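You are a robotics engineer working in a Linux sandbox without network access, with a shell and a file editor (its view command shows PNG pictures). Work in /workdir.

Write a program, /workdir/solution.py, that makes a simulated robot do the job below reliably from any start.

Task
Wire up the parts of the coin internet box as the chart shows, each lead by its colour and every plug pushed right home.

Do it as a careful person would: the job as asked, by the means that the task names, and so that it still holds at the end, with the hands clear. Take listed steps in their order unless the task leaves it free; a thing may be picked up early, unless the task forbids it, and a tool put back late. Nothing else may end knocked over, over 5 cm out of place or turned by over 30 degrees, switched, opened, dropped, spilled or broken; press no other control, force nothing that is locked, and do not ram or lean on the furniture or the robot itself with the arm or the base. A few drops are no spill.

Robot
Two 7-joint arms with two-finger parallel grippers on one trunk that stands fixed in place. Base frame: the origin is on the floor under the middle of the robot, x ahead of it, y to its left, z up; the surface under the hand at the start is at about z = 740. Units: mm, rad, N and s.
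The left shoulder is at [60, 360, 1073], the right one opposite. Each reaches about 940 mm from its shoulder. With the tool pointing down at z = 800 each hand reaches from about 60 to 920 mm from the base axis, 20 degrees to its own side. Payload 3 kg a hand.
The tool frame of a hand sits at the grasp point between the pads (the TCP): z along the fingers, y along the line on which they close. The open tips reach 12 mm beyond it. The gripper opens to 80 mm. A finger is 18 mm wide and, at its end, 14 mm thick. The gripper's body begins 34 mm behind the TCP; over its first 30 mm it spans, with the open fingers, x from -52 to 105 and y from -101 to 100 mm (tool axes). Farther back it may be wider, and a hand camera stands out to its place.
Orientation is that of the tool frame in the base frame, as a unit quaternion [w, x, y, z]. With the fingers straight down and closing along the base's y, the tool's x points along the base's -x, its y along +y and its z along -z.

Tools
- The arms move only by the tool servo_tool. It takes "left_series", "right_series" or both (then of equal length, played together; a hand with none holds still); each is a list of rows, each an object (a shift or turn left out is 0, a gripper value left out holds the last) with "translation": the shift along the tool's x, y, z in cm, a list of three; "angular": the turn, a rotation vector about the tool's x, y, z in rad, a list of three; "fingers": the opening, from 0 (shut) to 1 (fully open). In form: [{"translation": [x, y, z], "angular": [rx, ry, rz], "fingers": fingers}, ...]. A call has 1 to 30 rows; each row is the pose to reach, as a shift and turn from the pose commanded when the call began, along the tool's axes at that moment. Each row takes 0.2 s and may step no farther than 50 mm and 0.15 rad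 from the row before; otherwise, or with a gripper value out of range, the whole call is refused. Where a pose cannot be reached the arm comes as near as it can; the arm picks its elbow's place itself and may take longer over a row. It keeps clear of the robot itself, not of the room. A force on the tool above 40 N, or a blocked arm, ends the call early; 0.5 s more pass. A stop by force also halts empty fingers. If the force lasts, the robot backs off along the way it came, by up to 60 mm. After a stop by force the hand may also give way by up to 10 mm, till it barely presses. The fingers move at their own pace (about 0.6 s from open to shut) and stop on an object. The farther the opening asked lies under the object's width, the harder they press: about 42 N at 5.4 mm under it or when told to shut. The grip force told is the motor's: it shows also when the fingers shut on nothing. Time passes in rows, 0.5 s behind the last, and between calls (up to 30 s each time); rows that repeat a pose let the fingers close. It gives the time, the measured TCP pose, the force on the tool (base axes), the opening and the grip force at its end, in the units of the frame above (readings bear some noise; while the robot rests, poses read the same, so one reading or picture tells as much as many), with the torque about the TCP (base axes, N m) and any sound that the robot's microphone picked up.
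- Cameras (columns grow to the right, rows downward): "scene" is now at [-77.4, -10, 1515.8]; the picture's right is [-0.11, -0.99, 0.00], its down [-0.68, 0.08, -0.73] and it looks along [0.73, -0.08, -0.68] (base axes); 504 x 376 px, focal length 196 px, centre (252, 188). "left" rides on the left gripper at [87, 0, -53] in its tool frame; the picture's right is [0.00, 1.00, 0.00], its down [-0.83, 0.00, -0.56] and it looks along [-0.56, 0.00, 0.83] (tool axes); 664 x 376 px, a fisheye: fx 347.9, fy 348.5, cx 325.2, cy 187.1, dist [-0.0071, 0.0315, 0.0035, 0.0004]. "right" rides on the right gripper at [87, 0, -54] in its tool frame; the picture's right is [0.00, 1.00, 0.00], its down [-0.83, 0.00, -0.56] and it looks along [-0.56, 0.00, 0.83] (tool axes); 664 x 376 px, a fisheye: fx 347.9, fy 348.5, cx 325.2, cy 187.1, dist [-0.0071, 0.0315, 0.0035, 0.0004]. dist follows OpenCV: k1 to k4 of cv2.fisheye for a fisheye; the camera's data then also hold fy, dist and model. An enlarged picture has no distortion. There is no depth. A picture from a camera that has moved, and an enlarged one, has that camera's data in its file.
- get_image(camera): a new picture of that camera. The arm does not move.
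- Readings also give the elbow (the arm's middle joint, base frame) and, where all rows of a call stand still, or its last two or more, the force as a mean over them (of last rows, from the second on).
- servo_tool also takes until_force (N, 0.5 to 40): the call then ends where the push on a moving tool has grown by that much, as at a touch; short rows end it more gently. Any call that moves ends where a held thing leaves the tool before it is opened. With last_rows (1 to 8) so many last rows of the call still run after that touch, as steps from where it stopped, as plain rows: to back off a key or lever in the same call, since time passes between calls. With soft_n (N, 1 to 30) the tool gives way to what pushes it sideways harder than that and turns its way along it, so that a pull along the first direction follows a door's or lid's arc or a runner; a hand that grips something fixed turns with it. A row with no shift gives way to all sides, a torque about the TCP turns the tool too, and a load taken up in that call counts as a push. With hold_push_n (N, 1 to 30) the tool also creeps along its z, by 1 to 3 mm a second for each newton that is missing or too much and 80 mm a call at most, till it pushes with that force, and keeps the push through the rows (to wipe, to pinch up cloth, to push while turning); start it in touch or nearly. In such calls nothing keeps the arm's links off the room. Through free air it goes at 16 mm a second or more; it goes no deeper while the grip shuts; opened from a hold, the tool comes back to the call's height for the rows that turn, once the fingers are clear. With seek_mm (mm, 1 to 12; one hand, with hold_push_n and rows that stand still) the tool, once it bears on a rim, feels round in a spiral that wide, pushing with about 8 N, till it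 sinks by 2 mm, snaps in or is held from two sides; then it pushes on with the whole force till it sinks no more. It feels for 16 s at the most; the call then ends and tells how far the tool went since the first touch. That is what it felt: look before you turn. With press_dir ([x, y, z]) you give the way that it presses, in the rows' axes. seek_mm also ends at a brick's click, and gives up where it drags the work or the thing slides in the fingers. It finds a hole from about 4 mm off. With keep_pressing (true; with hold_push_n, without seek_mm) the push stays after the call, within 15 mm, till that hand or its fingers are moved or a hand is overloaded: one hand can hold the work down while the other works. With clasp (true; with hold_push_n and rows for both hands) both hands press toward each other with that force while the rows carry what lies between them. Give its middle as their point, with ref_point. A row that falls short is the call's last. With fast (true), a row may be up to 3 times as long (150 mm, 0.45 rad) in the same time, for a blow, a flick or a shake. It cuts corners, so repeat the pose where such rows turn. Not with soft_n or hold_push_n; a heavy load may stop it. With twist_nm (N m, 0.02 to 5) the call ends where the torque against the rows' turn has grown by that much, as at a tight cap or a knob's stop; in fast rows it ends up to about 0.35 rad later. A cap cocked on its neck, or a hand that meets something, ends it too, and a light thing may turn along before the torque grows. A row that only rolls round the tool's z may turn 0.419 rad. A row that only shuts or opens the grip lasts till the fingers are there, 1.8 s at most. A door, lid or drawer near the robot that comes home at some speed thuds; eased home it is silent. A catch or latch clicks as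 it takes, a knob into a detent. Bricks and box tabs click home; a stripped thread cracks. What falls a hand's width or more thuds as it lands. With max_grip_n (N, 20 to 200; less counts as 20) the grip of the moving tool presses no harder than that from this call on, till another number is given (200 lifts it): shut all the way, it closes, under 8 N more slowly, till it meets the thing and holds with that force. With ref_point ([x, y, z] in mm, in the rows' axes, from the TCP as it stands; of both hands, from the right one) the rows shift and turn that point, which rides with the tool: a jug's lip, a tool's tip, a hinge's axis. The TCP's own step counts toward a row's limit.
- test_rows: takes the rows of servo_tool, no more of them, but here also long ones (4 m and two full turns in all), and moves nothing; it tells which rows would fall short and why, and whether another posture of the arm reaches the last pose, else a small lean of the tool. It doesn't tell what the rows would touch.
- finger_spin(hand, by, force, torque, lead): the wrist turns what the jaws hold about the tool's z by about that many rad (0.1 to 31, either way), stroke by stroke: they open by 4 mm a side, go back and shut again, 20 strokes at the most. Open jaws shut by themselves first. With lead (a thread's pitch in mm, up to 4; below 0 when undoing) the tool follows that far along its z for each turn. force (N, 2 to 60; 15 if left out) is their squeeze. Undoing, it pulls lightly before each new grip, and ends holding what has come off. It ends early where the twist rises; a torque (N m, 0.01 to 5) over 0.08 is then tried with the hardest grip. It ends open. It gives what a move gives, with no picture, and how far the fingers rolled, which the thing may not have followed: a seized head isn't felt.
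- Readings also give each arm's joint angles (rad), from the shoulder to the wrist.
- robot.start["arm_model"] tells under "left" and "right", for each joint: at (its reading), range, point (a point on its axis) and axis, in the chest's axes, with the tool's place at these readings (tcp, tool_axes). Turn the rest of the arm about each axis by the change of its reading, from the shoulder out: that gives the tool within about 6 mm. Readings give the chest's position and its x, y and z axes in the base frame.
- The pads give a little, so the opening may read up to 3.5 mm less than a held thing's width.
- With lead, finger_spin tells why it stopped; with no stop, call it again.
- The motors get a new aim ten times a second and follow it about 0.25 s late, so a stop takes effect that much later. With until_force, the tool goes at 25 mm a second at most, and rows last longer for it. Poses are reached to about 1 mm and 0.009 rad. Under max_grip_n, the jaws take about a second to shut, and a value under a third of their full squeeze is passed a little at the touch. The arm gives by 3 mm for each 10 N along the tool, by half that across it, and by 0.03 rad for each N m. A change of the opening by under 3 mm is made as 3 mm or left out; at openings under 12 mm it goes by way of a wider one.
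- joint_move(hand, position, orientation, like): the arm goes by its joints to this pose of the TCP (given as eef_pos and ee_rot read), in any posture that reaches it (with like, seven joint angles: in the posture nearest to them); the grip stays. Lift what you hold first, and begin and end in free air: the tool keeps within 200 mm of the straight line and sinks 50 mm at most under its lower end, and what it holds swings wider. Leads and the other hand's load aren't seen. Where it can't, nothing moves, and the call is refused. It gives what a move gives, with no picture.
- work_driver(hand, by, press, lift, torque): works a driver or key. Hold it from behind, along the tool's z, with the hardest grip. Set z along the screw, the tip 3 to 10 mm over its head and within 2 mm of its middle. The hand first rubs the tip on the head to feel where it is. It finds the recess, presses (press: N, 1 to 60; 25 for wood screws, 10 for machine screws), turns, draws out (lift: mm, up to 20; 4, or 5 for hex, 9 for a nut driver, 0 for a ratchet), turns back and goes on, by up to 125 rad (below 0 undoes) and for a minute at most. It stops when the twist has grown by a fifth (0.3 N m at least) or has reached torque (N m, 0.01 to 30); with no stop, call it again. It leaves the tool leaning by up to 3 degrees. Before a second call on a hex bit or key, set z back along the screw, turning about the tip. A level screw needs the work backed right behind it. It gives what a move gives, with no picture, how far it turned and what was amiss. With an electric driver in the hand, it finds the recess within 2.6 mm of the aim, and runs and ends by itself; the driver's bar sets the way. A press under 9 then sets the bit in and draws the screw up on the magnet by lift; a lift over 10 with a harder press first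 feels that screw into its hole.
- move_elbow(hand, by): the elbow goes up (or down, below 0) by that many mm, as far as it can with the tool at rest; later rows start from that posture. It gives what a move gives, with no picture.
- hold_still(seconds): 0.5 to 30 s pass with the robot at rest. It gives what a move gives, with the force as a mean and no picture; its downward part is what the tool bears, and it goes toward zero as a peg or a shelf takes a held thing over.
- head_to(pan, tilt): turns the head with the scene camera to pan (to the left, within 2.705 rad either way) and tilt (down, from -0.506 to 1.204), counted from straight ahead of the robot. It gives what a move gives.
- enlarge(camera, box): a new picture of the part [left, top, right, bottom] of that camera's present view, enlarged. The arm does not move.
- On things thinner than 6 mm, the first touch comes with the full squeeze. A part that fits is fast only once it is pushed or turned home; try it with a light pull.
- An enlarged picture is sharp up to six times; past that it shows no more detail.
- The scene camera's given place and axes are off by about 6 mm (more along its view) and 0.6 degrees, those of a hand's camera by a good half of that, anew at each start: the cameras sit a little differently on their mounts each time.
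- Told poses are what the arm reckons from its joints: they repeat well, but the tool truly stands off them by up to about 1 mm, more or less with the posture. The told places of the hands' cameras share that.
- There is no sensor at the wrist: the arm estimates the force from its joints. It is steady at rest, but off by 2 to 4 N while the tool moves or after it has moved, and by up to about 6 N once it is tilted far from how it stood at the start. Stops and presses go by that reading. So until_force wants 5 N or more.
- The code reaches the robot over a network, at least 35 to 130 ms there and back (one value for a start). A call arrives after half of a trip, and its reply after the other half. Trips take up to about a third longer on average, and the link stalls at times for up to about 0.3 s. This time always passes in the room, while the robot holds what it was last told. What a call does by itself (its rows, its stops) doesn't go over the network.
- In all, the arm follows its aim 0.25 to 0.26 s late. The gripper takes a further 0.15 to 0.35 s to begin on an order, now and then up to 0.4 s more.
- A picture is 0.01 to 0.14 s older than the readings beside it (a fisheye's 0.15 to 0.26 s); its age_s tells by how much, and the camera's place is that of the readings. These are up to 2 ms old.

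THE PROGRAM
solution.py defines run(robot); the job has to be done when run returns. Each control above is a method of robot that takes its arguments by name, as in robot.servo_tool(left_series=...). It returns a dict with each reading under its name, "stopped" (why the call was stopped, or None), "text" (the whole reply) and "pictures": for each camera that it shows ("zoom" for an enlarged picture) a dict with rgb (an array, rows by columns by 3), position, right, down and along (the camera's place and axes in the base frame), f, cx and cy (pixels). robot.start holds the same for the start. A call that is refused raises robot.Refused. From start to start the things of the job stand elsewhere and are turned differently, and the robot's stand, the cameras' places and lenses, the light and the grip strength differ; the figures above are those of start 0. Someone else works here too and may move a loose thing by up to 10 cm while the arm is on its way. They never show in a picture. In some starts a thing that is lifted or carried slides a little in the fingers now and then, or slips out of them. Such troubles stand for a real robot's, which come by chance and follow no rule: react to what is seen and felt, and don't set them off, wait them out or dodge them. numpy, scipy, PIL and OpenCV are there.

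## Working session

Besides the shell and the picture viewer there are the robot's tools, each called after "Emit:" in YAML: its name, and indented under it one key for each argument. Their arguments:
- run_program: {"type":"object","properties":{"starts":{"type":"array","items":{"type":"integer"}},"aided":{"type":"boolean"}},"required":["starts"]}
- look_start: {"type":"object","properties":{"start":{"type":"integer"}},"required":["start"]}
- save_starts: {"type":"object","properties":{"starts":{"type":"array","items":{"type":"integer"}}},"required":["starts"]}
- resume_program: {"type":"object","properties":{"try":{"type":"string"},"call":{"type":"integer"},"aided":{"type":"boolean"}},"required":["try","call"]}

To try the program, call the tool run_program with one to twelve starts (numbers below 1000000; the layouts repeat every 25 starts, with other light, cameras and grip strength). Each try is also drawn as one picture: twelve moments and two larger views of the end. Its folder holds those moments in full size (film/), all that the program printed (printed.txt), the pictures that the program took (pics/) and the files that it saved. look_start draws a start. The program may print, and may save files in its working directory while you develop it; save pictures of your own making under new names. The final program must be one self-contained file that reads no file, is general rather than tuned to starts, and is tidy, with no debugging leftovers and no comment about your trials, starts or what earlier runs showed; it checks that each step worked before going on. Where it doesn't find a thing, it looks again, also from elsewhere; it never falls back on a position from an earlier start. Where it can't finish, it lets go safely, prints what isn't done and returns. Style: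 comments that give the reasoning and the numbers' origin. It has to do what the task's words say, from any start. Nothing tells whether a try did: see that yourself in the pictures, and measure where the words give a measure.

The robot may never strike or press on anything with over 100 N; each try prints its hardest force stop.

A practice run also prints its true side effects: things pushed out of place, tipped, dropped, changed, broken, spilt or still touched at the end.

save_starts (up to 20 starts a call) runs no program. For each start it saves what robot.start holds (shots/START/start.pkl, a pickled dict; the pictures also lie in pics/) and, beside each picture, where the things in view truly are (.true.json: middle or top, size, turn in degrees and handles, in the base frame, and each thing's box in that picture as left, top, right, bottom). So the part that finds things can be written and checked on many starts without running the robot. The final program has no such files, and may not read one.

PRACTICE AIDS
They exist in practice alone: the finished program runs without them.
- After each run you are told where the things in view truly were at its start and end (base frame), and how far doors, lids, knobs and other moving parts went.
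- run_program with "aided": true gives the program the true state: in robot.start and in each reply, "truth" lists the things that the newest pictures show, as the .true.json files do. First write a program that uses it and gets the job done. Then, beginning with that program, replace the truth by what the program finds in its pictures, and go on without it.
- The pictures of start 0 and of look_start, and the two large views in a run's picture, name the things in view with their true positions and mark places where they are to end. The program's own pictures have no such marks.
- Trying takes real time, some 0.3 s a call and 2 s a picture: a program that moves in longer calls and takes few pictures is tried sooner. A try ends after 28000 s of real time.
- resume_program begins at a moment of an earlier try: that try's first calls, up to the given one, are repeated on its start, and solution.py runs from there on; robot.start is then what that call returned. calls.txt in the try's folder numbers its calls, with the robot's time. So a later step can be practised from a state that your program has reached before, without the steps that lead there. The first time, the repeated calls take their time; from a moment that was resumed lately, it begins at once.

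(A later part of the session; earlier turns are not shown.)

```bash
cd /workdir; cat src/1_things.py src/3_arms.py
```

```text
"""Wires up the coin internet box as its chart shows.

The hands first calibrate their cameras and measure where the board stands.
Then one loop runs until every plug is home: look the table over, pick the
easiest next step, do it, and check it.  A step is one of
  - fetch: carry a plug that lies too near the boxes, or in the way, into the open,
  - roll: turn a flat plug that lies on its side back onto its face,
  - tug: draw a plug that can't be gripped into the open by its cable,
  - plug in: grip a plug by its sides, line it up by sight and push it home,
  - press: push home a plug that has come loose in its socket.
Nothing is carried over from step to step but which sockets are filled, so a
lead that is moved or dropped is simply found again by the next look.

Lengths are in mm and angles in degrees.  Places are in the board's frame: the
origin lies on the table under the middle of the timer's face, x points into
the boxes, y to the left and z up.  A hand's pose is [x, y, z, yaw, pitch].
"""
import contextlib
import functools
import itertools
from collections import Counter, namedtuple

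import cv2
import numpy as np
from scipy.optimize import least_squares
from scipy.spatial.transform import Rotation

# ---------------------------------------------------------------- the things
# Sizes of the kit are measured from pictures with calibrated hand cameras.

TABLE_Z = 740.0  # the task's figure; the sockets' measured height refines it

# width and height of the body; length, width and height of the metal tip;
# outer size of the socket's hole (one figure: round)
Kind = namedtuple("Kind", "width height tip tip_width tip_height hole")
RJ45 = Kind(15, 13, 13, 11.7, 8.0, (12.9, 9.2))
USB = Kind(17, 12, 9, 12.0, 4.5, (13.2, 5.7))
BARREL = Kind(12, 12, 10, 5.5, 5.5, (6.7,))
PIN = Kind(12, 12, 14, 3.0, 3.0, (4.7,))
HALF_BODY = 14.0  # every plug's body is 28 long ...
RELIEF = 10.0  # ... with a cone of this length leading to the cable
CABLE = 4.0  # the cables' diameter

# The chart: which colour goes to which socket.  Each lead's sockets are listed
# from left to right.  The grey lead's other end is fixed in the coin slot.
Socket = namedtuple("Socket", "name colour kind y")
SOCKETS = (
    Socket("ANTENNA LAN", "blue", RJ45, 180),
    Socket("TIMER COIN", "grey", PIN, 78),
    Socket("TIMER ANT", "blue", RJ45, 26),
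    Socket("TIMER NET", "yellow", RJ45, -26),
    Socket("TIMER 5V", "white", BARREL, -78),
    Socket("POWER UNIT 5V", "white", USB, -182),
    Socket("POWER UNIT 12V", "red", BARREL, -238),
    Socket("MODEM 12V", "red", BARREL, -355),
    Socket("MODEM LAN", "yellow", RJ45, -415),
)
SOCKET_Z = 43.0
HOME_X = -HALF_BODY - 0.3  # middle of a plug's body that sits flush with the face
CABLE_LENGTH = {"grey": 290, "blue": 290, "yellow": 550, "white": 270, "red": 270}
LOOP_DEPTH = {"grey": 80, "blue": 142, "yellow": 195, "white": 145, "red": 140}  # with both ends in
GREY_OUTLET = np.array([0.0, 285.0, 24.0])

TIMER_WIDTH = 220.0
BOARD_X, BOARD_Z = -6.0, 9.0  # the front edge and the top of the board
# Fixed obstacles as (low corner, high corner).
FIXTURES = (
    ((-900, -1500, -100), (900, 1500, 0)),  # table
    ((BOARD_X, -490, 0), (200, 350, BOARD_Z)),  # board
    ((-9, 252, 0), (200, 318, 132)),  # coin slot, with room for its button
    ((0, 142, 0), (200, 218, 168)),  # antenna
    ((0, -111, 0), (200, 111, 92)),  # timer
    ((0, -275, 0), (200, -145, 92)),  # power unit
    ((0, -461, 0), (200, -309, 92)),  # modem
    ((170, -900, 0), (900, 900, 400)),  # the chart, somewhere behind
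)

# ----------------------------------------------------------------- the hands
# In tool axes.  Figures from the task, and from pictures of the other hand.

HANDS = ("left", "right")
SIDE = {"left": 1, "right": -1}
SHOULDER = np.array([60.0, 360.0, 1073.0])  # the left one, in the base frame
FULL_OPENING = 80.0
FINGERS_DOWN = np.diag([-1.0, 1.0, -1.0])
CAMERA_PLACE = np.array([87.0, 0.0, -53.5])
CAMERA_AXES = np.array([[0, 1, 0], [-0.8267, 0, -0.5627], [-0.5627, 0, 0.8267]])
# The corner at the tip of an open finger where white backing meets black pad.
FINGER_MARK = np.array([9.1, 49.2, 9.9])
PAD_EDGE = np.array([9.0, 0.0, 12.0])  # the pads' lowest edge when the hand leans


class Setback(Exception):
    """A step didn't go as planned; the main loop looks again and goes on."""


class OnItsSide(Setback):
    """A flat plug measures as thin as if it lay on its side."""


# ------------------------------------------------------------------ geometry


def turn(yaw, pitch=0.0):
    """Axes turned by yaw about the vertical, with their x raised by pitch."""
    cy, sy = np.cos(np.radians(yaw)), np.sin(np.radians(yaw))
    cp, sp = np.cos(np.radians(pitch)), np.sin(np.radians(pitch))
    return np.array([[cy * cp, -sy, -cy * sp], [sy * cp, cy, -sy * sp], [sp, 0, cp]])


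def tool_axes(pose):
    """At yaw 0 the jaws close along y, and pitch leans the fingers forward."""
    return turn(pose[3], pose[4]) @ FINGERS_DOWN


def pose_with(point, place, yaw, pitch):
    """The pose that brings a point of the tool to a place."""
    axes = turn(yaw, pitch) @ FINGERS_DOWN
    return np.r_[np.asarray(place, float) - axes @ point, yaw, pitch]


def shifted(pose, x=0.0, y=0.0, z=0.0):
    return pose + np.array([x, y, z, 0, 0])


def wrapped(angle, middle=0.0):
    """The same direction, within half a turn of middle."""
    return (angle - middle + 180) % 360 - 180 + middle


def wrist_yaw(hand, yaw):
    """That yaw, counted within the wrist's range."""
    return wrapped(yaw, -58 * SIDE[hand])


def box_skin(low, high, spacing):
    """Points all over the surface of a box."""
    ticks = [np.linspace(a, b, int(np.ceil((b - a) / spacing)) + 1) for a, b in zip(low, high)]
    grid = np.stack(np.meshgrid(*ticks), -1).reshape(-1, 3)
    return grid[(np.isclose(grid, low) | np.isclose(grid, high)).any(1)]


FINGER_SKIN = np.vstack([
    box_skin((-9, 0, -7), (9, 14.5, 12), 3),
    box_skin((-10, 5, -16), (10, 20, -7), 5),
    box_skin((-10.5, 0, -34), (10.5, 26.5, -16), 6),
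])
BODY_SKIN = np.vstack([
    box_skin((-22, -101, -64), (22, 101, -34), 8),
    box_skin((-32, -101, -100), (32, 101, -64), 12),
    box_skin((-52, -17, -80), (-24, 17, -44.5), 6),  # the black box opposite the camera
    box_skin((22, -13, -90), (85, 13, -62), 10),  # the camera's bracket
    box_skin((-13, -13.5, -24), (13, 13.5, 0), 4) @ CAMERA_AXES + (87.5, 0, -54.7),  # the camera
    box_skin((-46, -46, -260), (46, 46, -100), 16),  # the wrist
])


def hand_points(pose, opening):
    """The skin of a hand at that pose."""
    finger = FINGER_SKIN + (0, opening / 2, 0)
    return np.vstack([finger, finger * (1, -1, 1), BODY_SKIN]) @ tool_axes(pose).T + pose[:3]


def gap_to_box(points, low, high):
    """How far the nearest point stays out of a box (below 0: is inside it)."""
    return np.maximum(np.subtract(low, points), points - high).max(1).min()


class Plug:
    """A plug of some colour and kind: the middle of its body, and where it points."""

    def __init__(self, colour, kind, place, heading, match=0.0):
        self.colour, self.kind, self.match = colour, kind, match
        self.place, self.heading = np.array(place, float), heading
        self.light = 0.0  # its brightness, as a log ratio to the wood
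        self.covered = 0.0  # the share of it that lies under other leads

    def gap_to(self, points):
        """How far the points stay from the body, the tip and the cable's cone."""
        kind = self.kind
        local = (points - self.place) @ turn(self.heading)
        body = np.array([HALF_BODY, kind.width / 2, kind.height / 2])
        tip = np.array([HALF_BODY + kind.tip, kind.tip_width / 2, kind.tip_height / 2])
        cone = np.array([HALF_BODY + RELIEF, 3.0, 3.0])
        return min(gap_to_box(local, -body, body),
                   gap_to_box(local, -tip * (0, 1, 1), tip),
                   gap_to_box(local, -cone, cone * (0, 1, 1)))


def seated(socket, gap=0.0):
    """The plug as it sits in that socket."""
    return Plug(socket.colour, socket.kind, (HOME_X - gap, socket.y, SOCKET_Z), 0.0)


# -------------------------------------------------------------------- motion

TOUCH = 7.0  # N; the force reading wanders by up to 4 N in a move
SNAG = 12.0  # N; and by 6 N as the wrist turns, while a free cable drags with 2 N at most
UNKNOWN_ROOM = (((-900, -1500, -100), (1500, 1500, 200)),)  # before the board is found, stay high


class Arms:
    """Both arms and their cameras, addressed in the board's frame."""

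    def __init__(self, robot):
        self.robot, self.reading = robot, robot.start
        self.origin, self.yaw = np.array([0.0, 0.0, TABLE_Z]), 0.0  # the frame, seen from the base
        self.fixtures = UNKNOWN_ROOM
        self.seated, self.tried = set(), set()  # sockets that have latched, and that a plug was pushed at
        self.latches = Counter()  # how often each has latched
        self.mount = {hand: np.zeros(6) for hand in HANDS}
        # Rows count from the commanded pose, which no reading gives, so it is tracked here.
        self.aim = {hand: self.measured(hand) for hand in HANDS}

    def measured(self, hand):
        """Place and axes of the tool in the base frame."""
        w, x, y, z = self.reading[f"{hand}_ee_rot"]
        return np.array(self.reading[f"{hand}_eef_pos"], float), Rotation.from_quat([x, y, z, w]).as_matrix()

    def from_base(self, place, axes):
        return (place - self.origin) @ turn(self.yaw), turn(self.yaw).T @ axes

    def to_base(self, pose):
        return self.origin + turn(self.yaw) @ pose[:3], turn(self.yaw) @ tool_axes(pose)

    def tool(self, hand):
        return self.from_base(*self.measured(hand))

    def pose(self, hand):
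        """The commanded pose, with its yaw counted the way that the wrist has turned."""
        place, axes = self.from_base(*self.aim[hand])
        yaw = wrist_yaw(hand, np.degrees(np.arctan2(-axes[0, 1], axes[1, 1])))
        return np.r_[place, yaw, np.degrees(np.arctan2(axes[:, 2] @ turn(yaw)[:, 0], -axes[2, 2]))]

    def opening(self, hand):
        return float(self.reading[f"{hand}_opening"])

    def shoulder(self, hand):
        return self.from_base(SHOULDER * (1, SIDE[hand], 1), np.eye(3))[0]

    def clearance(self, pose, opening, plugs=(), but=None):
        """The hand's least gap to the fixtures, those plugs, and the seated plugs but one."""
        points = hand_points(pose, opening)
        low, high = points.min(0) - 60, points.max(0) + 60
        gaps = [gap_to_box(points, a, b) for a, b in self.fixtures if (high > a).all() and (low < b).all()]
        points = points[points[:, 2] < 100]
        if len(points):
            plugs = [*plugs, *(seated(socket) for socket in self.seated if socket != but)]
            gaps += [plug.gap_to(points) for plug in plugs if (high > plug.place).all() and (low < plug.place).all()]
        return min(gaps, default=60)

    def strain(self, hand, pose):
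        """0 for an easy pose, about 1 at the end of the arm's range, infinite beyond it."""
        # From the arm model: the wrist's centre is 207 behind the tool and 88 off its
        # axis, and at most 719 from the shoulder; joint 7 ends 119 and -209 degrees round.
        fingers = tool_axes(pose)[:, 2]
        arm = pose[:3] - 207 * fingers - self.shoulder(hand)
        stretch = np.hypot(arm @ fingers, np.linalg.norm(np.cross(arm, fingers)) - 88)
        twist = SIDE[hand] * (pose[3] - np.degrees(np.arctan2(arm[1], arm[0])))
        strains = np.maximum([(stretch - 670) / 46, (twist - 92) / 23, (-185 - twist) / 20], 0)
        return strains.sum() if strains.max() < 1 and SIDE[hand] * pose[3] < 118 else np.inf

    def rows(self, hand, poses, opening=None):
        place, axes = self.aim[hand]
        rows = []
        for target, target_axes in map(self.to_base, poses):
            rows.append({"translation": ((target - place) @ axes / 10).tolist(),
                         "angular": Rotation.from_matrix(axes.T @ target_axes).as_rotvec().tolist()})
            if opening is not None:
                rows[-1]["fingers"] = float(np.clip(opening / FULL_OPENING, 0, 1))
        return rows

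    def can_follow(self, hand, poses):
        """Asks the robot whether the arm, as it stands, gets through those poses."""
        stops = [self.pose(hand)]
        for pose in poses:  # turns are split so that they go the intended way round
            stops += list(np.linspace(stops[-1], pose, 2 + int(abs(pose[3] - stops[-1][3]) / 60)))[1:]
        try:
            reply = self.robot.test_rows(**{f"{hand}_series": self.rows(hand, stops[1:])})
        except self.robot.Refused:
            return False
        return "fall short" not in reply["text"]

    def servo(self, series, opening=None, **options):
        """One call of the servo, a row for each pose.  Returns why it stopped, or None."""
        rows = {f"{hand}_series": self.rows(hand, poses, opening) for hand, poses in series.items()}
        self.reading = self.robot.servo_tool(**rows, **options)
        stopped = self.reading["stopped"]
        for hand, poses in series.items():
            self.aim[hand] = self.measured(hand) if stopped or "seek_mm" in options else self.to_base(poses[-1])
        return stopped

    def paced(self, hand, waypoints, opening, but):
        """Rows through the waypoints: quick in the open and slow near things.

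        A row is 0.2 s.  It is no longer than the gap to the nearest thing, down to
        5 mm, a speed at which even a head-on hit stays far under 100 N.
        """
        pose, poses = self.pose(hand), []
        gap = self.clearance(pose, opening, but=but)
        least = min(gap - 0.5, 0)  # a hand that starts in touch may still back out
        for target in waypoints:
            while np.abs(target - pose).max() > 1e-6:
                shift, swing = np.linalg.norm((target - pose)[:3]), np.radians(np.linalg.norm((target - pose)[3:]))
                allowed = np.clip(1.2 * gap, 5, 70)
                parts = max(1, shift / 45, swing / 0.14, (shift + 120 * swing) / allowed)
                pose = pose + (target - pose) / (parts if parts > 1.01 else 1)
                gap = self.clearance(pose, opening, but=but)
                if gap < least:
                    raise Setback(f"the {hand} hand's way is not clear")
                poses.append(pose)
        return poses or [pose]

    def move(self, paths, opening=None, rest=False, but=None, **options):
        """Takes hands through their waypoints together.  rest: stand still for a picture."""
        series = {hand: self.paced(hand, path, max(self.opening(hand), opening or 0), but)
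                  for hand, path in paths.items()}
        count = max(map(len, series.values())) + 3 * rest
        series = {hand: poses + poses[-1:] * (count - len(poses)) for hand, poses in series.items()}
        for first in range(0, count, 30):
            stopped = self.servo({hand: poses[first:first + 30] for hand, poses in series.items()}, opening, **options)
            if stopped:
                raise Setback(stopped)
            if not all([self.arrived(hand) for hand in series]):
                raise Setback("an arm fell short")

    def arrived(self, hand):
        """Whether a free move arrived.  The readings also correct the tracked aim."""
        (place, axes), (aim, aim_axes) = self.measured(hand), self.aim[hand]
        twist = Rotation.from_matrix(aim_axes.T @ axes).as_rotvec()
        near = np.linalg.norm(place - aim) < 6 and np.linalg.norm(twist) < 0.06
        trust = 0.25 if near else 1.0
        self.aim[hand] = aim + trust * (place - aim), aim_axes @ Rotation.from_rotvec(trust * twist).as_matrix()
        return near

    def feel(self, hand, target, force, stride):
        """Goes straight to target until the force has grown by that much; returns whether it has.

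        A stop takes more than a row to act, and the arm pushes back with 3.3 N a mm,
        so the force overshoots by about 4 N for each mm of stride.
        """
        pose = self.pose(hand)
        count = int(np.clip(np.ceil(np.linalg.norm((target - pose)[:3]) / stride), 1, 30))
        return bool(self.servo({hand: list(np.linspace(pose, target, count + 1)[1:])}, until_force=force))

    def grip(self, hand, opening, force=200):
        """Works the fingers alone and returns the opening that they end at."""
        for _ in range(3):  # a pad that rides up on something stops the call, and the hand gives way
            self.reading = self.robot.servo_tool(**{f"{hand}_series": [{"fingers": float(opening / FULL_OPENING)}]},
                                                 max_grip_n=force)
            if not self.reading["stopped"]:
                break
            self.aim[hand] = self.measured(hand)
        return self.opening(hand)

    def joints(self, hand):
        return np.array(self.reading[f"{hand}_joint angles"])

    def take_posture(self, hand, pose, like):
        """Goes by the joints to a pose high in the air, in the posture nearest to like."""
        place, axes = self.to_base(pose)
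        x, y, z, w = Rotation.from_matrix(axes).as_quat()
        self.reading = self.robot.joint_move(hand=hand, position=place.tolist(), orientation=[w, x, y, z],
                                             like=like.tolist())
        self.aim[hand] = self.measured(hand)

    def picture(self, hand, ray, span):
        """An enlargement round the end of ray (camera axes), span mm to each side of it."""
        lens = self.robot.start["pictures"][hand]
        height, width = lens["rgb"].shape[:2]
        sideways = np.hypot(*ray[:2]) + 1e-9
        middle = (lens["cx"], lens["cy"]) + lens["f"] * np.arctan2(sideways, ray[2]) * ray[:2] / sideways
        half = max(lens["f"] * span / np.linalg.norm(ray), width / 12)  # sharp up to six times
        half = np.minimum(half, (width / 2, height / 2))
        middle = np.clip(middle, half, (width, height) - half)
        box = [int(round(value)) for value in (*(middle - half), *(middle + half))]
        return self.robot.enlarge(camera=hand, box=box)["pictures"]["zoom"]

    def look(self, hand, target, span):
        eye, axes = camera_pose(*self.tool(hand), self.mount[hand])
        return View(self.picture(hand, axes @ (np.asarray(target, float) - eye), span), eye, axes)


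def camera_at(place, pitch):
    return pose_with(CAMERA_PLACE, place, 0.0, pitch)


def camera_facing(target, distance, pitch, above=0.0):
    """The pose that shows target that many degrees above the picture's middle."""
    ray = np.cos(np.radians(above)) * CAMERA_AXES[2] - np.sin(np.radians(above)) * CAMERA_AXES[1]
    return pose_with(CAMERA_PLACE + distance * ray, target, 0.0, pitch)


# --------------------------------------------------------------- calibration

# A sighting: a hand, its tool's pose in the base frame, a known point on the
# board, and the ray to it in the camera.  A finger mark has no pose: it rides along.
Sighting = namedtuple("Sighting", "hand tool point ray")


def adjust(arms, sightings):
    """Fits both camera mounts and the board's frame to the sightings; returns their misses."""
    start = np.r_[arms.origin, arms.yaw]

    def misses(guess):
        frame, result = turn(guess[15]), []
        for hand, tool, point, ray in sightings:
            eye, axes = camera_pose(*(tool or (np.zeros(3), np.eye(3))), guess[:12].reshape(2, 6)[HANDS.index(hand)])
            seen = axes @ ((guess[12:15] + frame @ point if tool else point) - eye)
            result.append(seen[:2] - ray[:2] / ray[2] * seen[2])
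        return np.array(result)

    def errors(guess):
        # The arm's own error, some 0.4 mm, is in a socket's sighting but not in a finger's.
        spread = np.array([[0.4 if sighting.tool else 0.1] for sighting in sightings])
        mounts = guess[:12] / np.tile([3, 3, 5, 0.3, 0.3, 0.3], 2)
        board = (guess[12:] - (*start[:2], TABLE_Z, start[3])) / (30, 30, 0.7, 3)
        return np.r_[(misses(guess) / spread).ravel(), mounts, board]

    fit = least_squares(errors, np.r_[arms.mount["left"], arms.mount["right"], start], loss="soft_l1").x
    arms.mount = {"left": fit[:6], "right": fit[6:12]}
    arms.origin, arms.yaw = fit[12:15], fit[15]
    return np.linalg.norm(misses(fit), axis=1)


def sight_fingers(arms):
    """Each camera's view of its own fingertips, which tells where it sits on the hand."""
    sightings = {}
    for x in (540, 500, 580):  # the table makes the background; another spot if a lead spoils it
        arms.move({hand: [camera_at((x, 230 * SIDE[hand], 440), -35)] for hand in HANDS}, FULL_OPENING, rest=True)
        for hand, side in itertools.product(HANDS, (1, -1)):
            if (hand, side) not in sightings:
                mark = FINGER_MARK * (1, side, 1) + (0, side * (arms.opening(hand) - FULL_OPENING) / 2, 0)
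                picture = arms.picture(hand, CAMERA_AXES @ (mark - (0, 0, 4) - CAMERA_PLACE), 21)
                ray = find_finger_mark(View(picture, CAMERA_PLACE, CAMERA_AXES), side)
                if ray is not None:
                    sightings[hand, side] = Sighting(hand, None, mark, ray)
        if len(sightings) == 4:
            break
    return list(sightings.values())


def locate_timer(arms):
    """Puts the frame roughly at the timer, looking from ever more places till it shows."""
    for x, left, right in ((560, 250, -100), (560, 100, -250), (480, 400, -400), (620, 170, -170)):
        places = {"left": (x, left, 440), "right": (x, right, 440)}
        arms.move({hand: [camera_at(places[hand], 0)] for hand in HANDS}, rest=True)
        for hand in sorted(HANDS, key=lambda hand: abs(places[hand][1])):
            found = find_timer(arms.look(hand, np.add(places[hand], (270, 0, -400)), 450))
            if found:
                arms.origin, arms.yaw = np.array([found[0], found[1], TABLE_Z]), found[2]
                arms.fixtures = FIXTURES
                return
    raise Setback("the timer was not found")


def calibrate(arms):
    """Finds the board and calibrates the cameras on its nine sockets."""
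    sightings = sight_fingers(arms)
    if sightings:
        adjust(arms, sightings)
    locate_timer(arms)
    # Near and far views together fix the cameras' tilt.  The first ones start at
    # the timer, where the rough frame is best; the last two are spares.
    rounds = ((50, -290, 380, 10), (130, -385, 240, 15), (90, -210, 260, 10), (120, -330, 330, 5), (60, -260, 300, 15))
    for number, (left, right, distance, pitch) in enumerate(rounds):
        targets = {"left": (0, left, SOCKET_Z), "right": (0, right, SOCKET_Z)}
        arms.move({hand: [camera_facing(targets[hand], distance, pitch)] for hand in HANDS}, rest=True)
        for hand in HANDS:
            view = arms.look(hand, targets[hand], 115)
            for socket in SOCKETS:
                # The labels start 12 mm over a socket's middle.
                point = find_socket(view, socket, (16, 10) if number == 0 else (7, 7))
                if point is not None:
                    sightings.append(Sighting(hand, arms.measured(hand), np.array([0, socket.y, SOCKET_Z]),
                                              view.in_camera(point)))
            misses = adjust(arms, sightings)
        good = [sighting.hand for sighting, miss in zip(sightings, misses) if sighting.tool and miss < 1.2]
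        if number >= 2 and min(map(good.count, HANDS)) >= 6:
            return
    raise Setback("the sockets could not be measured")
```

```bash
cd /workdir; cat src/2_vision.py
```

```text
# -------------------------------------------------------------------- vision


def camera_pose(place, axes, mount):
    """Eye and axes (rows: right, down, along) of the camera on a tool.

    mount is how the camera sits off its drawing: a shift and a turn in its own axes.
    """
    drawn = CAMERA_AXES @ axes.T
    eye = place + axes @ CAMERA_PLACE + mount[:3] @ drawn
    return eye, Rotation.from_rotvec(mount[3:], degrees=True).as_matrix() @ drawn


class View:
    """An enlarged (so undistorted) picture, with its camera's eye and axes."""

    def __init__(self, picture, eye, axes):
        self.picture, self.eye, self.axes = picture, eye, axes

    def in_camera(self, points):
        return (points - self.eye) @ self.axes.T

    def pixels(self, points):
        rays, lens = self.in_camera(points), self.picture
        return rays[..., :2] / np.maximum(rays[..., 2:], 1) * lens["f"] + (lens["cx"], lens["cy"])


class Sheet:
    """A view redrawn to scale on a plane, step mm to the pixel.

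    The plane runs through centre; columns grow along across and rows along up.
    """

    def __init__(self, view, centre, across, up, size, step):
        self.view, self.eye, self.step = view, view.eye, step
        self.basis = np.array([across, up], float)
        self.normal = np.cross(across, up)
        half = np.round(np.array(size) / 2 / step).astype(int)
        self.origin = centre - half * step @ self.basis
        grid = np.stack(np.meshgrid(np.arange(2 * half[0] + 1), np.arange(2 * half[1] + 1)), -1)
        self.points = self.origin + grid * step @ self.basis
        source = view.pixels(self.points).astype(np.float32)
        rgb = np.asarray(view.picture["rgb"], np.float32)
        self.seen = ((source >= 0) & (source <= np.array(rgb.shape[1::-1]) - 1)).all(-1)
        self.rgb = cv2.remap(rgb, source, None, cv2.INTER_LINEAR, borderMode=cv2.BORDER_REPLICATE)

    def pixels(self, points):
        """Where points on or off the plane show in this sheet."""
        rays = points - self.eye
        reach = (self.origin - self.eye) @ self.normal / (rays @ self.normal)
        return (self.eye + rays * reach[..., None] - self.origin) @ self.basis.T / self.step

    def best_place(self, image, pattern):
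        """The point where a pattern of weights (odd-sized) answers most, and its answer."""
        answers = cv2.matchTemplate(image.astype(np.float32), pattern.astype(np.float32), cv2.TM_CCORR)
        _, answer, _, (column, row) = cv2.minMaxLoc(answers)
        point = row + pattern.shape[0] // 2, column + pattern.shape[1] // 2
        return self.points[point], answer if self.seen[point] else 0.0


def find_finger_mark(view, side):
    """The direction, in camera axes, of one finger's mark (view in tool axes), or None."""
    # The window allows for a camera that sits 10 mm off.
    sheet = Sheet(view, FINGER_MARK * (1, side, 1), (0, side, 0), (0, 0, 1), (32, 42), 0.1)
    along, out = np.mgrid[-100:101, -45:46] * 0.1
    backing = (out > 0) & (out < 4) & (along < 0)
    pad = (out < 0) & (out > -4) & (along < 0)
    beyond = (out > 0) & (out < 4) & (along > 0) & (along < 4)
    pattern = 2 * backing / backing.sum() - pad / pad.sum() - beyond / beyond.sum()
    point, answer = sheet.best_place(np.log(sheet.rgb.min(2) + 15), pattern)
    # White against black and wood answers with about 2.
    return view.in_camera(point) if answer > 1.2 else None


def find_timer(view):
    """The foot of the timer's face as (x, y, yaw) in the view's frame, or None.

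    The timer is the one big teal thing.  Drawn on the level of the board, the
    near edge of its patch is the true foot of its face.
    """
    centre = np.array([view.eye[0] + 270, view.eye[1], BOARD_Z])
    sheet = Sheet(view, centre, (0, 1, 0), (1, 0, 0), (1000, 500), 2.0)
    red, green, blue = np.moveaxis(sheet.rgb, 2, 0)
    teal = (blue > 1.3 * red + 3) & (blue > 0.95 * green) & sheet.seen
    teal = cv2.morphologyEx(teal.astype(np.uint8), cv2.MORPH_OPEN, np.ones((3, 3)))  # rubs out the blue cable
    count, patches, stats, _ = cv2.connectedComponentsWithStats(teal)
    if count < 2:
        return None
    patch = patches == 1 + np.argmax(stats[1:, cv2.CC_STAT_AREA])
    columns = np.flatnonzero(patch.any(0))
    edge = sheet.points[patch.argmax(0)[columns], columns, :2]
    best = edge[:0]
    for a, b in zip(edge[::4], edge[40::4]):  # the longest straight stretch of that edge
        on_line = edge[np.abs((edge - a) @ ((b - a)[::-1] * (1, -1))) < 3 * np.linalg.norm(b - a)]
        best = max(best, on_line, key=len)
    if len(best) < 60 or abs(np.ptp(best[:, 1]) - TIMER_WIDTH) > 20:
        return None
    slope, offset = np.polyfit(best[:, 1], best[:, 0], 1)
    y = (best[0, 1] + best[-1, 1]) / 2
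    return slope * y + offset, y, -np.degrees(np.arctan(slope))


def find_socket(view, socket, within):
    """The middle of a socket's hole, up to within mm from where it should be, or None."""
    size = np.array([16, 12]) + 2 * np.array(within)
    sheet = Sheet(view, np.array([0, socket.y, SOCKET_Z]), (0, 1, 0), (0, 0, 1), size, 0.1)
    up, across = np.abs(np.mgrid[-60:61, -80:81] * 0.1)
    hole = np.array(socket.kind.hole) / 2
    out = np.hypot(across, up) - hole[0] if len(hole) == 1 else np.maximum(across - hole[0], up - hole[1])
    # Every hole is dark inside a thin bright rim, whatever the colour of its box.
    rim, inside = (out > 0) & (out < 0.7), (out < -0.1) & (out > -1.5)
    point, answer = sheet.best_place(np.log(sheet.rgb.mean(2) + 12), rim / rim.sum() - inside / inside.sum())
    return point if answer > 0.5 and sheet.seen.mean() > 0.9 else None


def find_rear_edge(view, plug):
    """How much higher than thought the back of a held plug is, going by its bottom edge."""
    kind = plug.kind
    edge = plug.place - (HALF_BODY - 0.3, 0, kind.height / 2 - 0.8)
    sheet = Sheet(view, edge + (0, 0, 3), (0, 1, 0), (0, 0, 1), (kind.width - 2.6, 20), 0.1)
    # A strip down each side, clear of the cone; the cable hangs over one of them at most.
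    strips = np.stack([sheet.rgb[:, :14].mean(1), sheet.rgb[:, -14:].mean(1)]) + 2
    light = np.linalg.norm(strips, axis=2, keepdims=True)
    colour = np.concatenate([strips / light / 0.18, np.log(light) / 1.2], 2)
    off = colour - np.median(colour[:, 140:170], 1, keepdims=True)  # 7 to 10 up is always the back
    own = np.exp(-(off ** 2).sum(2)).mean(0)
    step = np.convolve(own, np.r_[np.ones(12), -np.ones(12)], "valid")
    return sheet.points[step[:135].argmax() + 12, 0, 2] - edge[2]


def find_front_edge(view, plug, socket, rear):
    """How much higher than thought the front of a held plug is, going by its top edge.

    The edge shows between the pads against the bare face of the box, under the socket.
    If the plug's back hides it, the plug was picked up with its nose on the table.
    """
    edge = plug.place + (HALF_BODY - 0.5, 0, plug.kind.height / 2)
    sheet = Sheet(view, edge, (0, 1, 0), (0, 0, 1), (5, 16), 0.1)
    colour = np.log(sheet.rgb.mean(1) + 10)
    change, rises = np.linalg.norm(colour[6:] - colour[:-6], axis=1), sheet.points[3:-3, 0, 2] - edge[2]

    def seen_at(point):
        return sheet.origin[2] + sheet.pixels(point)[1] * sheet.step - edge[2]

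    back = seen_at(plug.place + (0.5 - HALF_BODY, 0, plug.kind.height / 2 + rear))
    rim = seen_at(np.array([0, socket.y, SOCKET_Z - socket.kind.hole[-1] / 2 - 1.8]))
    change[(rises < max(back + 1, min(rear, 0) - 1.5)) | (rises > min(rim, rear + 2.2))] = 0
    return rises[change.argmax()] if change.max() > 0.2 else min(rear, max(back - 3, 0))


class Colours:
    """What each pixel of a sheet on the table's level shows.

    Colours are taken as log ratios to the wood around them, which takes out
    the light, the shadows and the camera's colour cast.  The thresholds lie
    about halfway between the wood and each lead.  share[name] runs from 0 to 1;
    "pale" stands for white and grey alike.
    """

    def __init__(self, sheet, edge):
        self.sheet = sheet
        x = sheet.points[..., 0]
        self.table = sheet.seen & (x < BOARD_X - 2) & (x > edge + 2)
        wood = np.where(self.table[..., None], sheet.rgb, np.median(sheet.rgb[self.table], 0))
        coarse = cv2.resize(wood, None, fx=sheet.step / 3, fy=sheet.step / 3, interpolation=cv2.INTER_AREA)
        wood = cv2.resize(cv2.medianBlur(coarse.astype(np.uint8), 27), x.shape[::-1]).astype(np.float32)
        ratio = np.log(cv2.GaussianBlur(sheet.rgb, (0, 0), 0.7) + 8) - np.log(wood + 8)
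        self.light = ratio.mean(2)
        reddish, yellowish = ratio[..., 0] - ratio[..., 1], ratio[..., 1] - ratio[..., 2]
        self.cool = -0.62 * reddish - 0.78 * yellowish

        def over(value, threshold):
            return np.clip((value - threshold) / 0.16 + 0.5, 0, 1)

        self.valid = sheet.seen & (x < 2)  # farther on, the boxes hide the table
        blue = over(self.cool - 0.5 * self.light, 0.55)
        self.neutral = over(self.cool, 0.2) * (1 - blue) * (x > edge + 2)  # the floor is neutral too
        self.share = {
            "blue": blue * self.valid,
            "red": over(reddish - 0.3 * yellowish, 0.3) * self.valid,
            "yellow": over(yellowish - reddish + 0.3 * self.light, 0.28) * (self.light > -0.35) * self.valid,
            "pale": self.neutral * over(self.light, -0.35) * self.valid,
        }
        self.filled = np.clip(sum(self.share.values()), 0, 1)

    def hide(self, plug):
        """Takes a plug that is already in its socket out of the picture."""
        parts = [part * 1.15 for part in plug_shape(plug.kind)]
        covered = silhouette(self.sheet, parts, plug.place, turn(plug.heading), self.valid.shape) > 0
        self.valid &= ~covered
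        for share in (self.filled, *self.share.values()):
            share[covered] = 0


def tint(colour):
    return "pale" if colour in ("white", "grey") else colour


def plug_shape(kind):
    """Corners of a plug's tip, its body (with rounded edges), its cone and the start of its cable."""
    signs = np.array(list(itertools.product((-1, 1), repeat=3)))
    half = np.array([HALF_BODY, kind.width / 2, kind.height / 2])
    body = np.vstack([signs * (half - 0.9 * (1 - axis)) for axis in np.eye(3)])
    tip = signs * (kind.tip / 2, kind.tip_width / 2, kind.tip_height / 2) + (HALF_BODY + kind.tip / 2, 0, 0)
    ring = np.array([(0, np.cos(a), np.sin(a)) for a in np.arange(8) * np.pi / 4])
    cone = np.vstack([4 * ring - (HALF_BODY, 0, 0), 2.5 * ring - (HALF_BODY + RELIEF, 0, 0)])
    stub = np.vstack([CABLE / 2 * ring - (HALF_BODY + RELIEF + length, 0, 0) for length in (0, 8)])
    return tip, body, cone, stub


def silhouette(sheet, parts, place, axes, shape, corner=(0, 0)):
    """A plug drawn into a window of a sheet: 1 for its tip, 2 for the rest."""
    drawing = np.zeros(shape, np.uint8)
    for part, value in zip(parts, (1, 2, 2, 2)):
        outline = (sheet.pixels(part @ axes.T + place) - corner) * 16
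        cv2.fillConvexPoly(drawing, cv2.convexHull(outline.astype(np.int32)), value, shift=4)
    return drawing


def climb(score, start, steps, rounds):
    """The nearest top of score, by steps along each axis that halve every round."""
    best, top = np.array(start, float), score(start)
    for moves in (np.diag(steps) / 2 ** n for n in range(rounds)):
        for _ in range(12):
            before = top
            for move in (*moves, *-moves):
                value = score(best + move)
                if value > top:
                    best, top = best + move, value
            if top == before:
                break
    return best, top


def fit_plug(colours, colour, kind, place, headings):
    """The plug near place whose silhouette covers the most of its colour and the least wood.

    Its match is 1 for a perfect cover.  Other leads count neither way, so a
    cable that lies across the plug doesn't pull the fit aside.
    """
    sheet, parts = colours.sheet, plug_shape(kind)
    middle, reach = sheet.pixels(np.array(place, float)).astype(int), int(45 / sheet.step)
    corner, far = np.maximum(middle - reach, 0), middle + reach
    window = np.s_[corner[1]:far[1], corner[0]:far[0]]
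    own, filled, valid = colours.share[tint(colour)][window], colours.filled[window], colours.valid[window]
    for_body = (own - (1 - filled)) * valid
    # A tip is metal: pale or dark, but never a lead's colour.
    metal = np.maximum(colours.neutral[window], np.clip(-colours.light[window] * 3 - 1, 0, 1) * (1 - filled))
    for_tip = 1.5 * (metal - 0.5) * valid

    def draw(pose, parts=parts[:3], shape=own.shape, corner=corner):
        return silhouette(sheet, parts, (pose[0], pose[1], place[2]), turn(pose[2]), shape, corner)

    def score(pose, parts=parts[:3]):
        drawing = draw(pose, parts)
        return for_body[drawing == 2].sum() + for_tip[drawing == 1].sum()

    first = max(([*place[:2], heading] for heading in headings), key=score)
    starts = [first] if len(headings) == 1 else [first, np.add(first, (0, 0, 180))]
    # The cable bends, so it only helps to tell the plug's back from its front.
    pose, top = max((climb(score, start, (2, 2, 8), 4) for start in starts), key=lambda found: score(found[0], parts))
    body = draw(pose) == 2
    whole = (draw(pose, shape=(2 * reach, 2 * reach), corner=middle - reach) == 2).sum()  # also what the sheet cuts off
    plug = Plug(colour, kind, (pose[0], pose[1], place[2]), wrapped(pose[2]), top / whole)
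    if body.any():
        plug.light = np.percentile(colours.light[window][body], 65)
        plug.covered = (filled - own)[body].mean()
    return plug


def find_gap(view, socket):
    """How far before the box's face the top of a plug in that socket ends."""
    kind = socket.kind
    sheet = Sheet(view, np.array([-7.0, socket.y, SOCKET_Z + kind.height / 2]), (0, 1, 0), (1, 0, 0),
                  (kind.width - 4, 26), 0.25)
    colour = np.log(sheet.rgb.mean(1) + 10)
    off = np.linalg.norm(colour - np.median(colour[:16], 0), axis=1)
    return -sheet.points[np.argmax(off > min(0.5 * off.max(), 0.8)), 0, 0] - 1.2  # its edges are rounded


def find_in_socket(colours, socket):
    """How far a plug stands out of that socket, or None if there is none."""
    sheet, parts = colours.sheet, plug_shape(socket.kind)[:3]
    worth = (colours.share[tint(socket.colour)] - (1 - colours.filled)) * colours.valid
    fits = []
    for gap, aside in itertools.product(np.arange(-2, socket.kind.tip, 0.5), (-1.5, 0, 1.5)):
        body = silhouette(sheet, parts, seated(socket, gap).place + (0, aside, 0), np.eye(3), worth.shape) == 2
        fits.append((worth[body].sum(), (body & colours.valid).sum(), gap))
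    score, area, gap = max(fits)
    # The outline's back is blurred by the cone, and the front may be crossed by a cable.
    return min(gap, find_gap(sheet.view, socket)) if score > 0.4 * area else None


def find_plugs(colours, sockets):
    """Every likely plug in one sheet, of the colours and kinds that those sockets take."""
    found, step = [], colours.sheet.step
    for colour, kind in {(socket.colour, socket.kind) for socket in sockets}:
        # A body fills a 10 mm square, which a cable or two can't; 20 mm centre it.
        share = colours.share[tint(colour)].astype(np.float32)
        thick = cv2.blur(share, (int(10 / step),) * 2) > 0.68
        mass = cv2.GaussianBlur(share, (0, 0), 6 / step) * thick
        tops = thick & (mass == cv2.dilate(mass, np.ones((int(16 / step),) * 2)))
        for point in colours.sheet.points[tops][np.argsort(-mass[tops])][:6]:
            found.append(fit_plug(colours, colour, kind, (*point[:2], kind.height / 2), range(0, 360, 15)))
    return found


def sort_out(found, sockets):
    """The best set of plugs for those sockets, with no two in one place."""
    def worth(plug):
        # White is about 0.75 lighter than the wood (log ratio) and grey 0.55.
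        lean = {"white": 1, "grey": -1}.get(plug.colour, 0)
        return plug.match + lean * np.clip(plug.light - 0.64, -0.1, 0.1)

    def distinct(plugs):
        return all(np.linalg.norm(a.place - b.place) > 11 for a, b in itertools.combinations(plugs, 2))

    plugs = []
    for shade in {tint(socket.colour) for socket in sockets}:
        choices = [[None] + [plug for plug in found if (plug.colour, plug.kind) == (socket.colour, socket.kind)
                             and plug.match > 0.5]
                   for socket in sockets if tint(socket.colour) == shade]
        sets = ([plug for plug in choice if plug] for choice in itertools.product(*choices))
        plugs += max(filter(distinct, sets), key=lambda chosen: sum(map(worth, chosen)))
    return plugs
```

```bash
cd /workdir; cat src/4_table.py src/5_ahead.py
```

```text
# -------------------------------------------------------- looking at the table

MAP_CORNER = np.array([-700.0, -290.0])  # y and x of the first cell of the 1 mm cable maps
MAP_SHAPE = (300, 1200)
# Four overlapping pictures cover all that the leads can reach beside the board.
SURVEY = {"left": (310, 37), "right": (-237, -510)}
STRIDE = 6.0  # between the points of a traced cable


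def survey_pose(hand, back=0.0):
    """The camera 480 over the table and looking almost straight down, or set back from there."""
    return camera_at((-190 - back, np.mean(SURVEY[hand]), 480 - back), -20 + back / 8)


def table_sheet(view, middle, size):
    """Drawn on the level of a lying plug's axis."""
    return Sheet(view, np.array([middle[0], middle[1], 6.0]), (0, 1, 0), (1, 0, 0), size, 0.5)


def overlook(arms):
    return [table_sheet(arms.look(hand, (-125, y, 6), 185), (-135, y), (364, 300))
            for hand in HANDS for y in SURVEY[hand]]


def find_table_edge(sheet):
    """The x at which the wood gives way to the grey floor."""
    x = sheet.points[:, 0, 0]
    red, _, blue = np.log(np.median(sheet.rgb, 1) + 8).T
    warmth = red - blue
    floor = (warmth < np.median(warmth[(x > -130) & (x < -30)]) - 0.2) & (x < -130)
    floor = np.convolve(floor, np.ones(30), "full")[:len(x)] == 30  # 15 mm of it, more than any cable
    return x[floor].max() if floor.any() else x[0]


def cells(points):
    """Indices into a cable map."""
    index = np.round(np.asarray(points)[..., 1::-1] - MAP_CORNER).astype(int)
    return np.clip(index[..., 1], 0, MAP_SHAPE[0] - 1), np.clip(index[..., 0], 0, MAP_SHAPE[1] - 1)


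def distances_to(mask):
    return cv2.distanceTransform((~mask).astype(np.uint8), cv2.DIST_L2, 3)


class Table:
    """What the hands see from their survey poses.

    plugs lie loose, half_in stand in a socket without having latched, and the
    open sockets are empty.  cables holds a map for each tint.
    """

    def __init__(self, arms, edge=None):
        self.arms = arms
        sheets = overlook(arms)
        self.edge = np.median([find_table_edge(sheet) for sheet in sheets]) if edge is None else edge
        layers = [Colours(sheet, self.edge) for sheet in sheets]
        self.eyes = [sheet.eye for sheet in sheets]
        self.half_in = self.check_sockets(layers)
        self.open = [socket for socket in SOCKETS if socket not in arms.seated and socket not in self.half_in]
        found = [plug for colours in layers for plug in find_plugs(self.without_plugged(colours), self.open)]
        self.plugs = sort_out(found, self.open)
        if len(self.plugs) < len(self.open):  # look again, from another side
            arms.move({hand: [survey_pose(hand, back=110)] for hand in HANDS}, rest=True)
            for sheet in overlook(arms):
                found += find_plugs(self.without_plugged(Colours(sheet, self.edge)), self.open)
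            self.plugs = sort_out(found, self.open)
        self.plugs = [plug for plug in self.plugs if plug.place[0] > self.edge + 8]  # the others hang
        self.cables = {name: np.zeros(MAP_SHAPE, bool) for name in layers[0].share}
        self.map_cables(layers)

    def check_sockets(self, layers):
        """Strikes off plugs that have been pulled loose; returns those that are still half in."""
        arms, half_in = self.arms, {}
        for socket in SOCKETS:
            if socket in arms.tried:
                gap = find_in_socket(min(layers, key=lambda c: abs(c.sheet.points[..., 1].mean() - socket.y)), socket)
                # From this far a gap is good to 1.5 mm, and a latch holds up to 2 mm out.  If
                # a plug still seems to stand out after it has latched thrice, the latch is right.
                if gap is None or (gap > 3 and arms.latches[socket] < 3):
                    arms.seated.discard(socket)
                if gap is None:
                    arms.tried.discard(socket)
                elif socket not in arms.seated:
                    half_in[socket] = seated(socket, max(gap, 0))
        return half_in

    def without_plugged(self, colours):
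        for plug in [*map(seated, self.arms.seated), *self.half_in.values()]:
            colours.hide(plug)
        return colours

    def map_cables(self, layers):
        for colours in layers:
            for plug in self.plugs:
                colours.hide(plug)
            for name, share in colours.share.items():
                # A cable is 8 pixels wide; the fringes of other colours are thinner.
                cable = cv2.morphologyEx((share > 0.5).astype(np.uint8), cv2.MORPH_OPEN, np.ones((4, 4))) > 0
                self.cables[name][cells(colours.sheet.points[cable])] = True
        self.gaps = {name: distances_to(cable) for name, cable in self.cables.items()}
        self.room = np.min(list(self.gaps.values()), 0)  # from every cell to the nearest cable

    def look_closer(self, hand, spot, plug):
        """Maps the cables round spot anew, and measures the plug again if it lies there."""
        sheet = table_sheet(self.arms.look(hand, spot, 75), spot, (140, 140))
        colours = self.without_plugged(Colours(sheet, self.edge))
        if plug.match and np.linalg.norm((plug.place - spot)[:2]) < 40:
            again = fit_plug(colours, plug.colour, plug.kind, plug.place, [plug.heading])
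            if again.match < 0.7 * plug.match or np.linalg.norm(again.place - plug.place) > 18:
                raise Setback(f"the {plug.colour} plug is no longer where it was")
            plug.place, plug.heading, plug.covered = again.place, again.heading, again.covered
        for cable in self.cables.values():
            cable[cells(sheet.points[sheet.seen])] = False
        self.map_cables([colours])

    def anchor(self, colour):
        """Where that lead's cable leaves its fixed end, or None while both ends are loose."""
        if colour == "grey":
            return GREY_OUTLET
        ends = [socket for socket in SOCKETS if socket.colour == colour and socket not in self.open]
        return np.array([HOME_X - HALF_BODY - RELIEF, ends[0].y, SOCKET_Z]) if ends else None

    def trace(self, colour, start, heading):
        """Points along a cable, from start till it ends, leaves the table or is lost."""
        own = np.exp(-self.gaps[tint(colour)] / 2)
        worth = np.maximum(own, 0.45 * (self.room < 1))  # it may run on under another cable
        path, bends = [np.array(start[:2], float)], np.arange(-45, 46, 5)
        while len(path) * STRIDE < CABLE_LENGTH[colour] and path[-1][0] > self.edge + 3:
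            ways = np.array([turn(heading + bend)[:2, 0] for bend in bends])
            ahead = path[-1] + ways[:, None] * np.arange(2, 18, 2)[:, None]
            scores = worth[cells(ahead)].mean(1) - (bends / 100) ** 2
            if scores.max() < 0.25 and len(path) > 2:  # the start may be hidden by its own plug
                break
            heading += bends[scores.argmax()]
            path.append(path[-1] + STRIDE * ways[scores.argmax()])
        while len(path) > 1 and own[cells(path[-1])] < 0.3:
            path.pop()

    def cable_of(self, plug):
        return self.trace(plug.colour, plug.place - turn(plug.heading)[:, 0] * (HALF_BODY + RELIEF), plug.heading + 180)

    def lying_on(self, plug):
        """The colours of the cables that run over that plug's cable."""
        path = self.cable_of(plug)
        along = cells(np.linspace(path[:-1], path[1:], 5))
        hidden = self.gaps[tint(plug.colour)][along] > 1.5
        return {colour for colour in CABLE_LENGTH if (self.cables[tint(colour)][along] & hidden).any()}

    def cable_to_missing(self, colour):
        """The cable that leads to an end that can't be seen, traced from the lead's other end."""
        others, anchor = [plug for plug in self.plugs if plug.colour == colour], self.anchor(colour)
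        if others:
            return self.cable_of(others[0])
        if anchor is None:
            return np.empty((0, 2))
        eye = min(self.eyes, key=lambda eye: abs(eye[1] - anchor[1]))
        start = anchor - (8, 0, 0)
        return self.trace(colour, eye + (start - eye) * (eye[2] - 6) / (eye[2] - start[2]), 180)

    def clutter(self, pose, opening):
        """How much of the hand's underside would come down on cables.

        A cable on the table is 4 high, and 8 where it crosses another.
        """
        points = hand_points(pose, opening)
        points = points[points[:, 2] < 9]
        over = points[self.room[cells(points)] < 2.5, 2]
        return min(0.03 * (9 - over).sum(), 2.0) + 3.0 * (over < 4.2).any()

    def caught(self, step):
        """The cost of other cables that lie between the jaws.

        The pads pass over one that lies flat, but would pinch one that is raised:
        one that runs over the plug, or hangs from a socket near by.
        """
        low = step.pose[:3] + tool_axes(step.pose) @ (PAD_EDGE * (np.sign(step.pose[4]), 1, 1))
        grid = np.stack(np.meshgrid(np.arange(-11, 12, 2), np.linspace(-0.5, 0.5, 21) * (step.opening + 4), 0), -1)
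        area = cells(grid.reshape(-1, 3) @ turn(step.pose[3]).T + step.pose[:3])
        cost = 0.0
        for name, gaps in self.gaps.items():
            if gaps[area].min() < 1 and (name != tint(step.plug.colour) or step.action == "plug in"):
                hangs = any(tint(socket.colour) == name and np.hypot(low[0], low[1] - socket.y) < 185
                            for socket in SOCKETS if socket not in self.open)
                cost += 12.0 if hangs or step.plug.covered > 0.04 else 4.0 if low[2] < 4.2 else 0.5
        return cost

# -------------------------------------------------------------- looking ahead
# The order matters: a lead that is plugged in comes to lie over those that are still
# loose.  Cables are modelled as a few straight pieces on the table's plan.  Every
# place here may be an array of places, so that all spots for a plug are rated at once.

OPEN_X = -112.0  # from here outward the hand, 101 to each side, fits across any plug
KNEE_X = -125.0  # a plugged-in cable hangs straight out about this far before it bends aside
MOVE_COST = 3.5  # of moving a plug without plugging it in


def near_boxes(places):
    """Whether a plug there has to be fetched before it can be gripped by its sides."""
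    return (places[..., 0] > OPEN_X + 6) & (places[..., 1] > -540) & (places[..., 1] < 400)


def ends_of(colour):
    """The y of a lead's left and right end when it is plugged in."""
    return [GREY_OUTLET[1]] * (colour == "grey") + [socket.y for socket in SOCKETS if socket.colour == colour]


def loop_of(colour):
    (left, right), depth = ends_of(colour), LOOP_DEPTH[colour]
    bend = min((left - right) / 3, depth / 2)
    return np.array([(0, left), (bend - depth, left), (-depth, left - bend),
                     (-depth, right + bend), (bend - depth, right), (0, right)])


def in_loop(colour, places):
    """Whether places lie inside a short lead's loop, which hangs in the air and leaves no room for a hand."""
    left, right = ends_of(colour)
    inside = (places[..., 1] < left) & (places[..., 1] > right) & (places[..., 0] > -LOOP_DEPTH[colour])
    return inside & (colour != "yellow")


def tethered(place, post, length):
    """The place, drawn toward post till it is no farther from it than length."""
    way = place - post
    return post + way * np.minimum(1, length / (np.linalg.norm(way, axis=-1, keepdims=True) + 1e-9))


def distance_to_line(place, corners):
    distances = []
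    for a, b in zip(corners, corners[1:]):
        share = ((place - a) * (b - a)).sum(-1) / (((b - a) ** 2).sum(-1) + 1e-9)
        distances.append(np.linalg.norm(a + np.clip(share, 0, 1)[..., None] * (b - a) - place, axis=-1))
    return functools.reduce(np.minimum, distances)


def crosses(start, end, corners):
    """Whether the stretch from start to end crosses the line through the corners."""
    def side(a, b, place):
        return (b - a)[..., 0] * (place - a)[..., 1] > (b - a)[..., 1] * (place - a)[..., 0]

    return sum((side(a, b, start) != side(a, b, end)) & (side(start, end, a) != side(start, end, b))
               for a, b in zip(corners, corners[1:])) > 0


class Outlook:
    """The trouble still to come, if the loose plugs go in in the best order.

    places tells where the plug for each open socket lies, and on_top holds the
    pairs of colours (upper, lower) of leads that lie across each other.
    """

    def __init__(self, places, on_top):
        self.places, self.on_top = places, on_top
        self.leads = {colour: frozenset(socket for socket in places if socket.colour == colour)
                      for colour in CABLE_LENGTH}
        self.hindrance, self.after = functools.cache(self.hindrance), functools.cache(self.after)

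    def line(self, colour, done, toward=None):
        """Corners of a lead's cable once its plugs in done are in.  It ends at the plug for toward."""
        loose = sorted(self.leads[colour] - done, key=lambda socket: socket == toward)
        if len(loose) != 1:
            return [self.places[socket] for socket in loose] or loop_of(colour)
        y = sum(ends_of(colour)) - loose[0].y
        knee, place = np.array([KNEE_X, y]), self.places[loose[0]]
        # From the cone of a seated plug to the knee is 87, and from a cone to its plug's middle 24.
        return [np.array([0, y]), knee, tethered(place, knee, CABLE_LENGTH[colour] - 63) if done else place]

    def hindrance(self, socket, own_done, colour, done):
        """What the lead of that colour does to the plug for socket."""
        start, place = self.line(socket.colour, own_done, socket)[-2:]
        line, closed = self.line(colour, done), done == self.leads[colour]
        on_top = (colour, socket.colour) in self.on_top
        cost = 2.5 * crosses(start, place, line) if on_top and not closed else 0.0  # it would be lifted too
        if done or closed:
            laid = line if closed else [*line[:2], tethered(line[2], line[1], 110)]  # the rest stays as it lies
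            covered = np.maximum(np.clip(2 - distance_to_line(place, laid) / 20, 0, 1), closed & in_loop(colour, place))
            # Out in the open a covered plug can be drawn out by its cable; by the boxes, hardly.
            cost = cost + covered * np.where(near_boxes(place), 11.0, 6.0)
            if done or on_top:  # carried over a cable that its own runs under, it would wind round it
                cost = cost + 3.0 * (crosses(start, place, laid) & crosses(place, np.array([-20, socket.y]), laid))
        return cost

    def starting_with(self, socket, done=frozenset()):
        """The trouble to come if that plug, already within reach, is next."""
        own = self.leads[socket.colour]
        cost = sum(self.hindrance(socket, done & own, colour, done & lead)
                   for colour, lead in self.leads.items() if colour != socket.colour)
        for twin in own - done - {socket}:
            # A twin that is dragged along may end anywhere.  And a twist in the cable
            # can roll the last plug over, which does no harm if that is the round one.
            dragged = self.line(socket.colour, frozenset([socket]))[-1] - self.places[twin]
            cost = cost + np.linalg.norm(dragged, axis=-1) / 120 + 4.0 * (twin.kind == USB)
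        return cost + self.after(done | {socket})

    def after(self, done=frozenset()):
        costs = [self.starting_with(socket, done) + MOVE_COST * near_boxes(place)
                 for socket, place in self.places.items() if socket not in done]
        return functools.reduce(np.minimum, costs) if costs else 0.0
```

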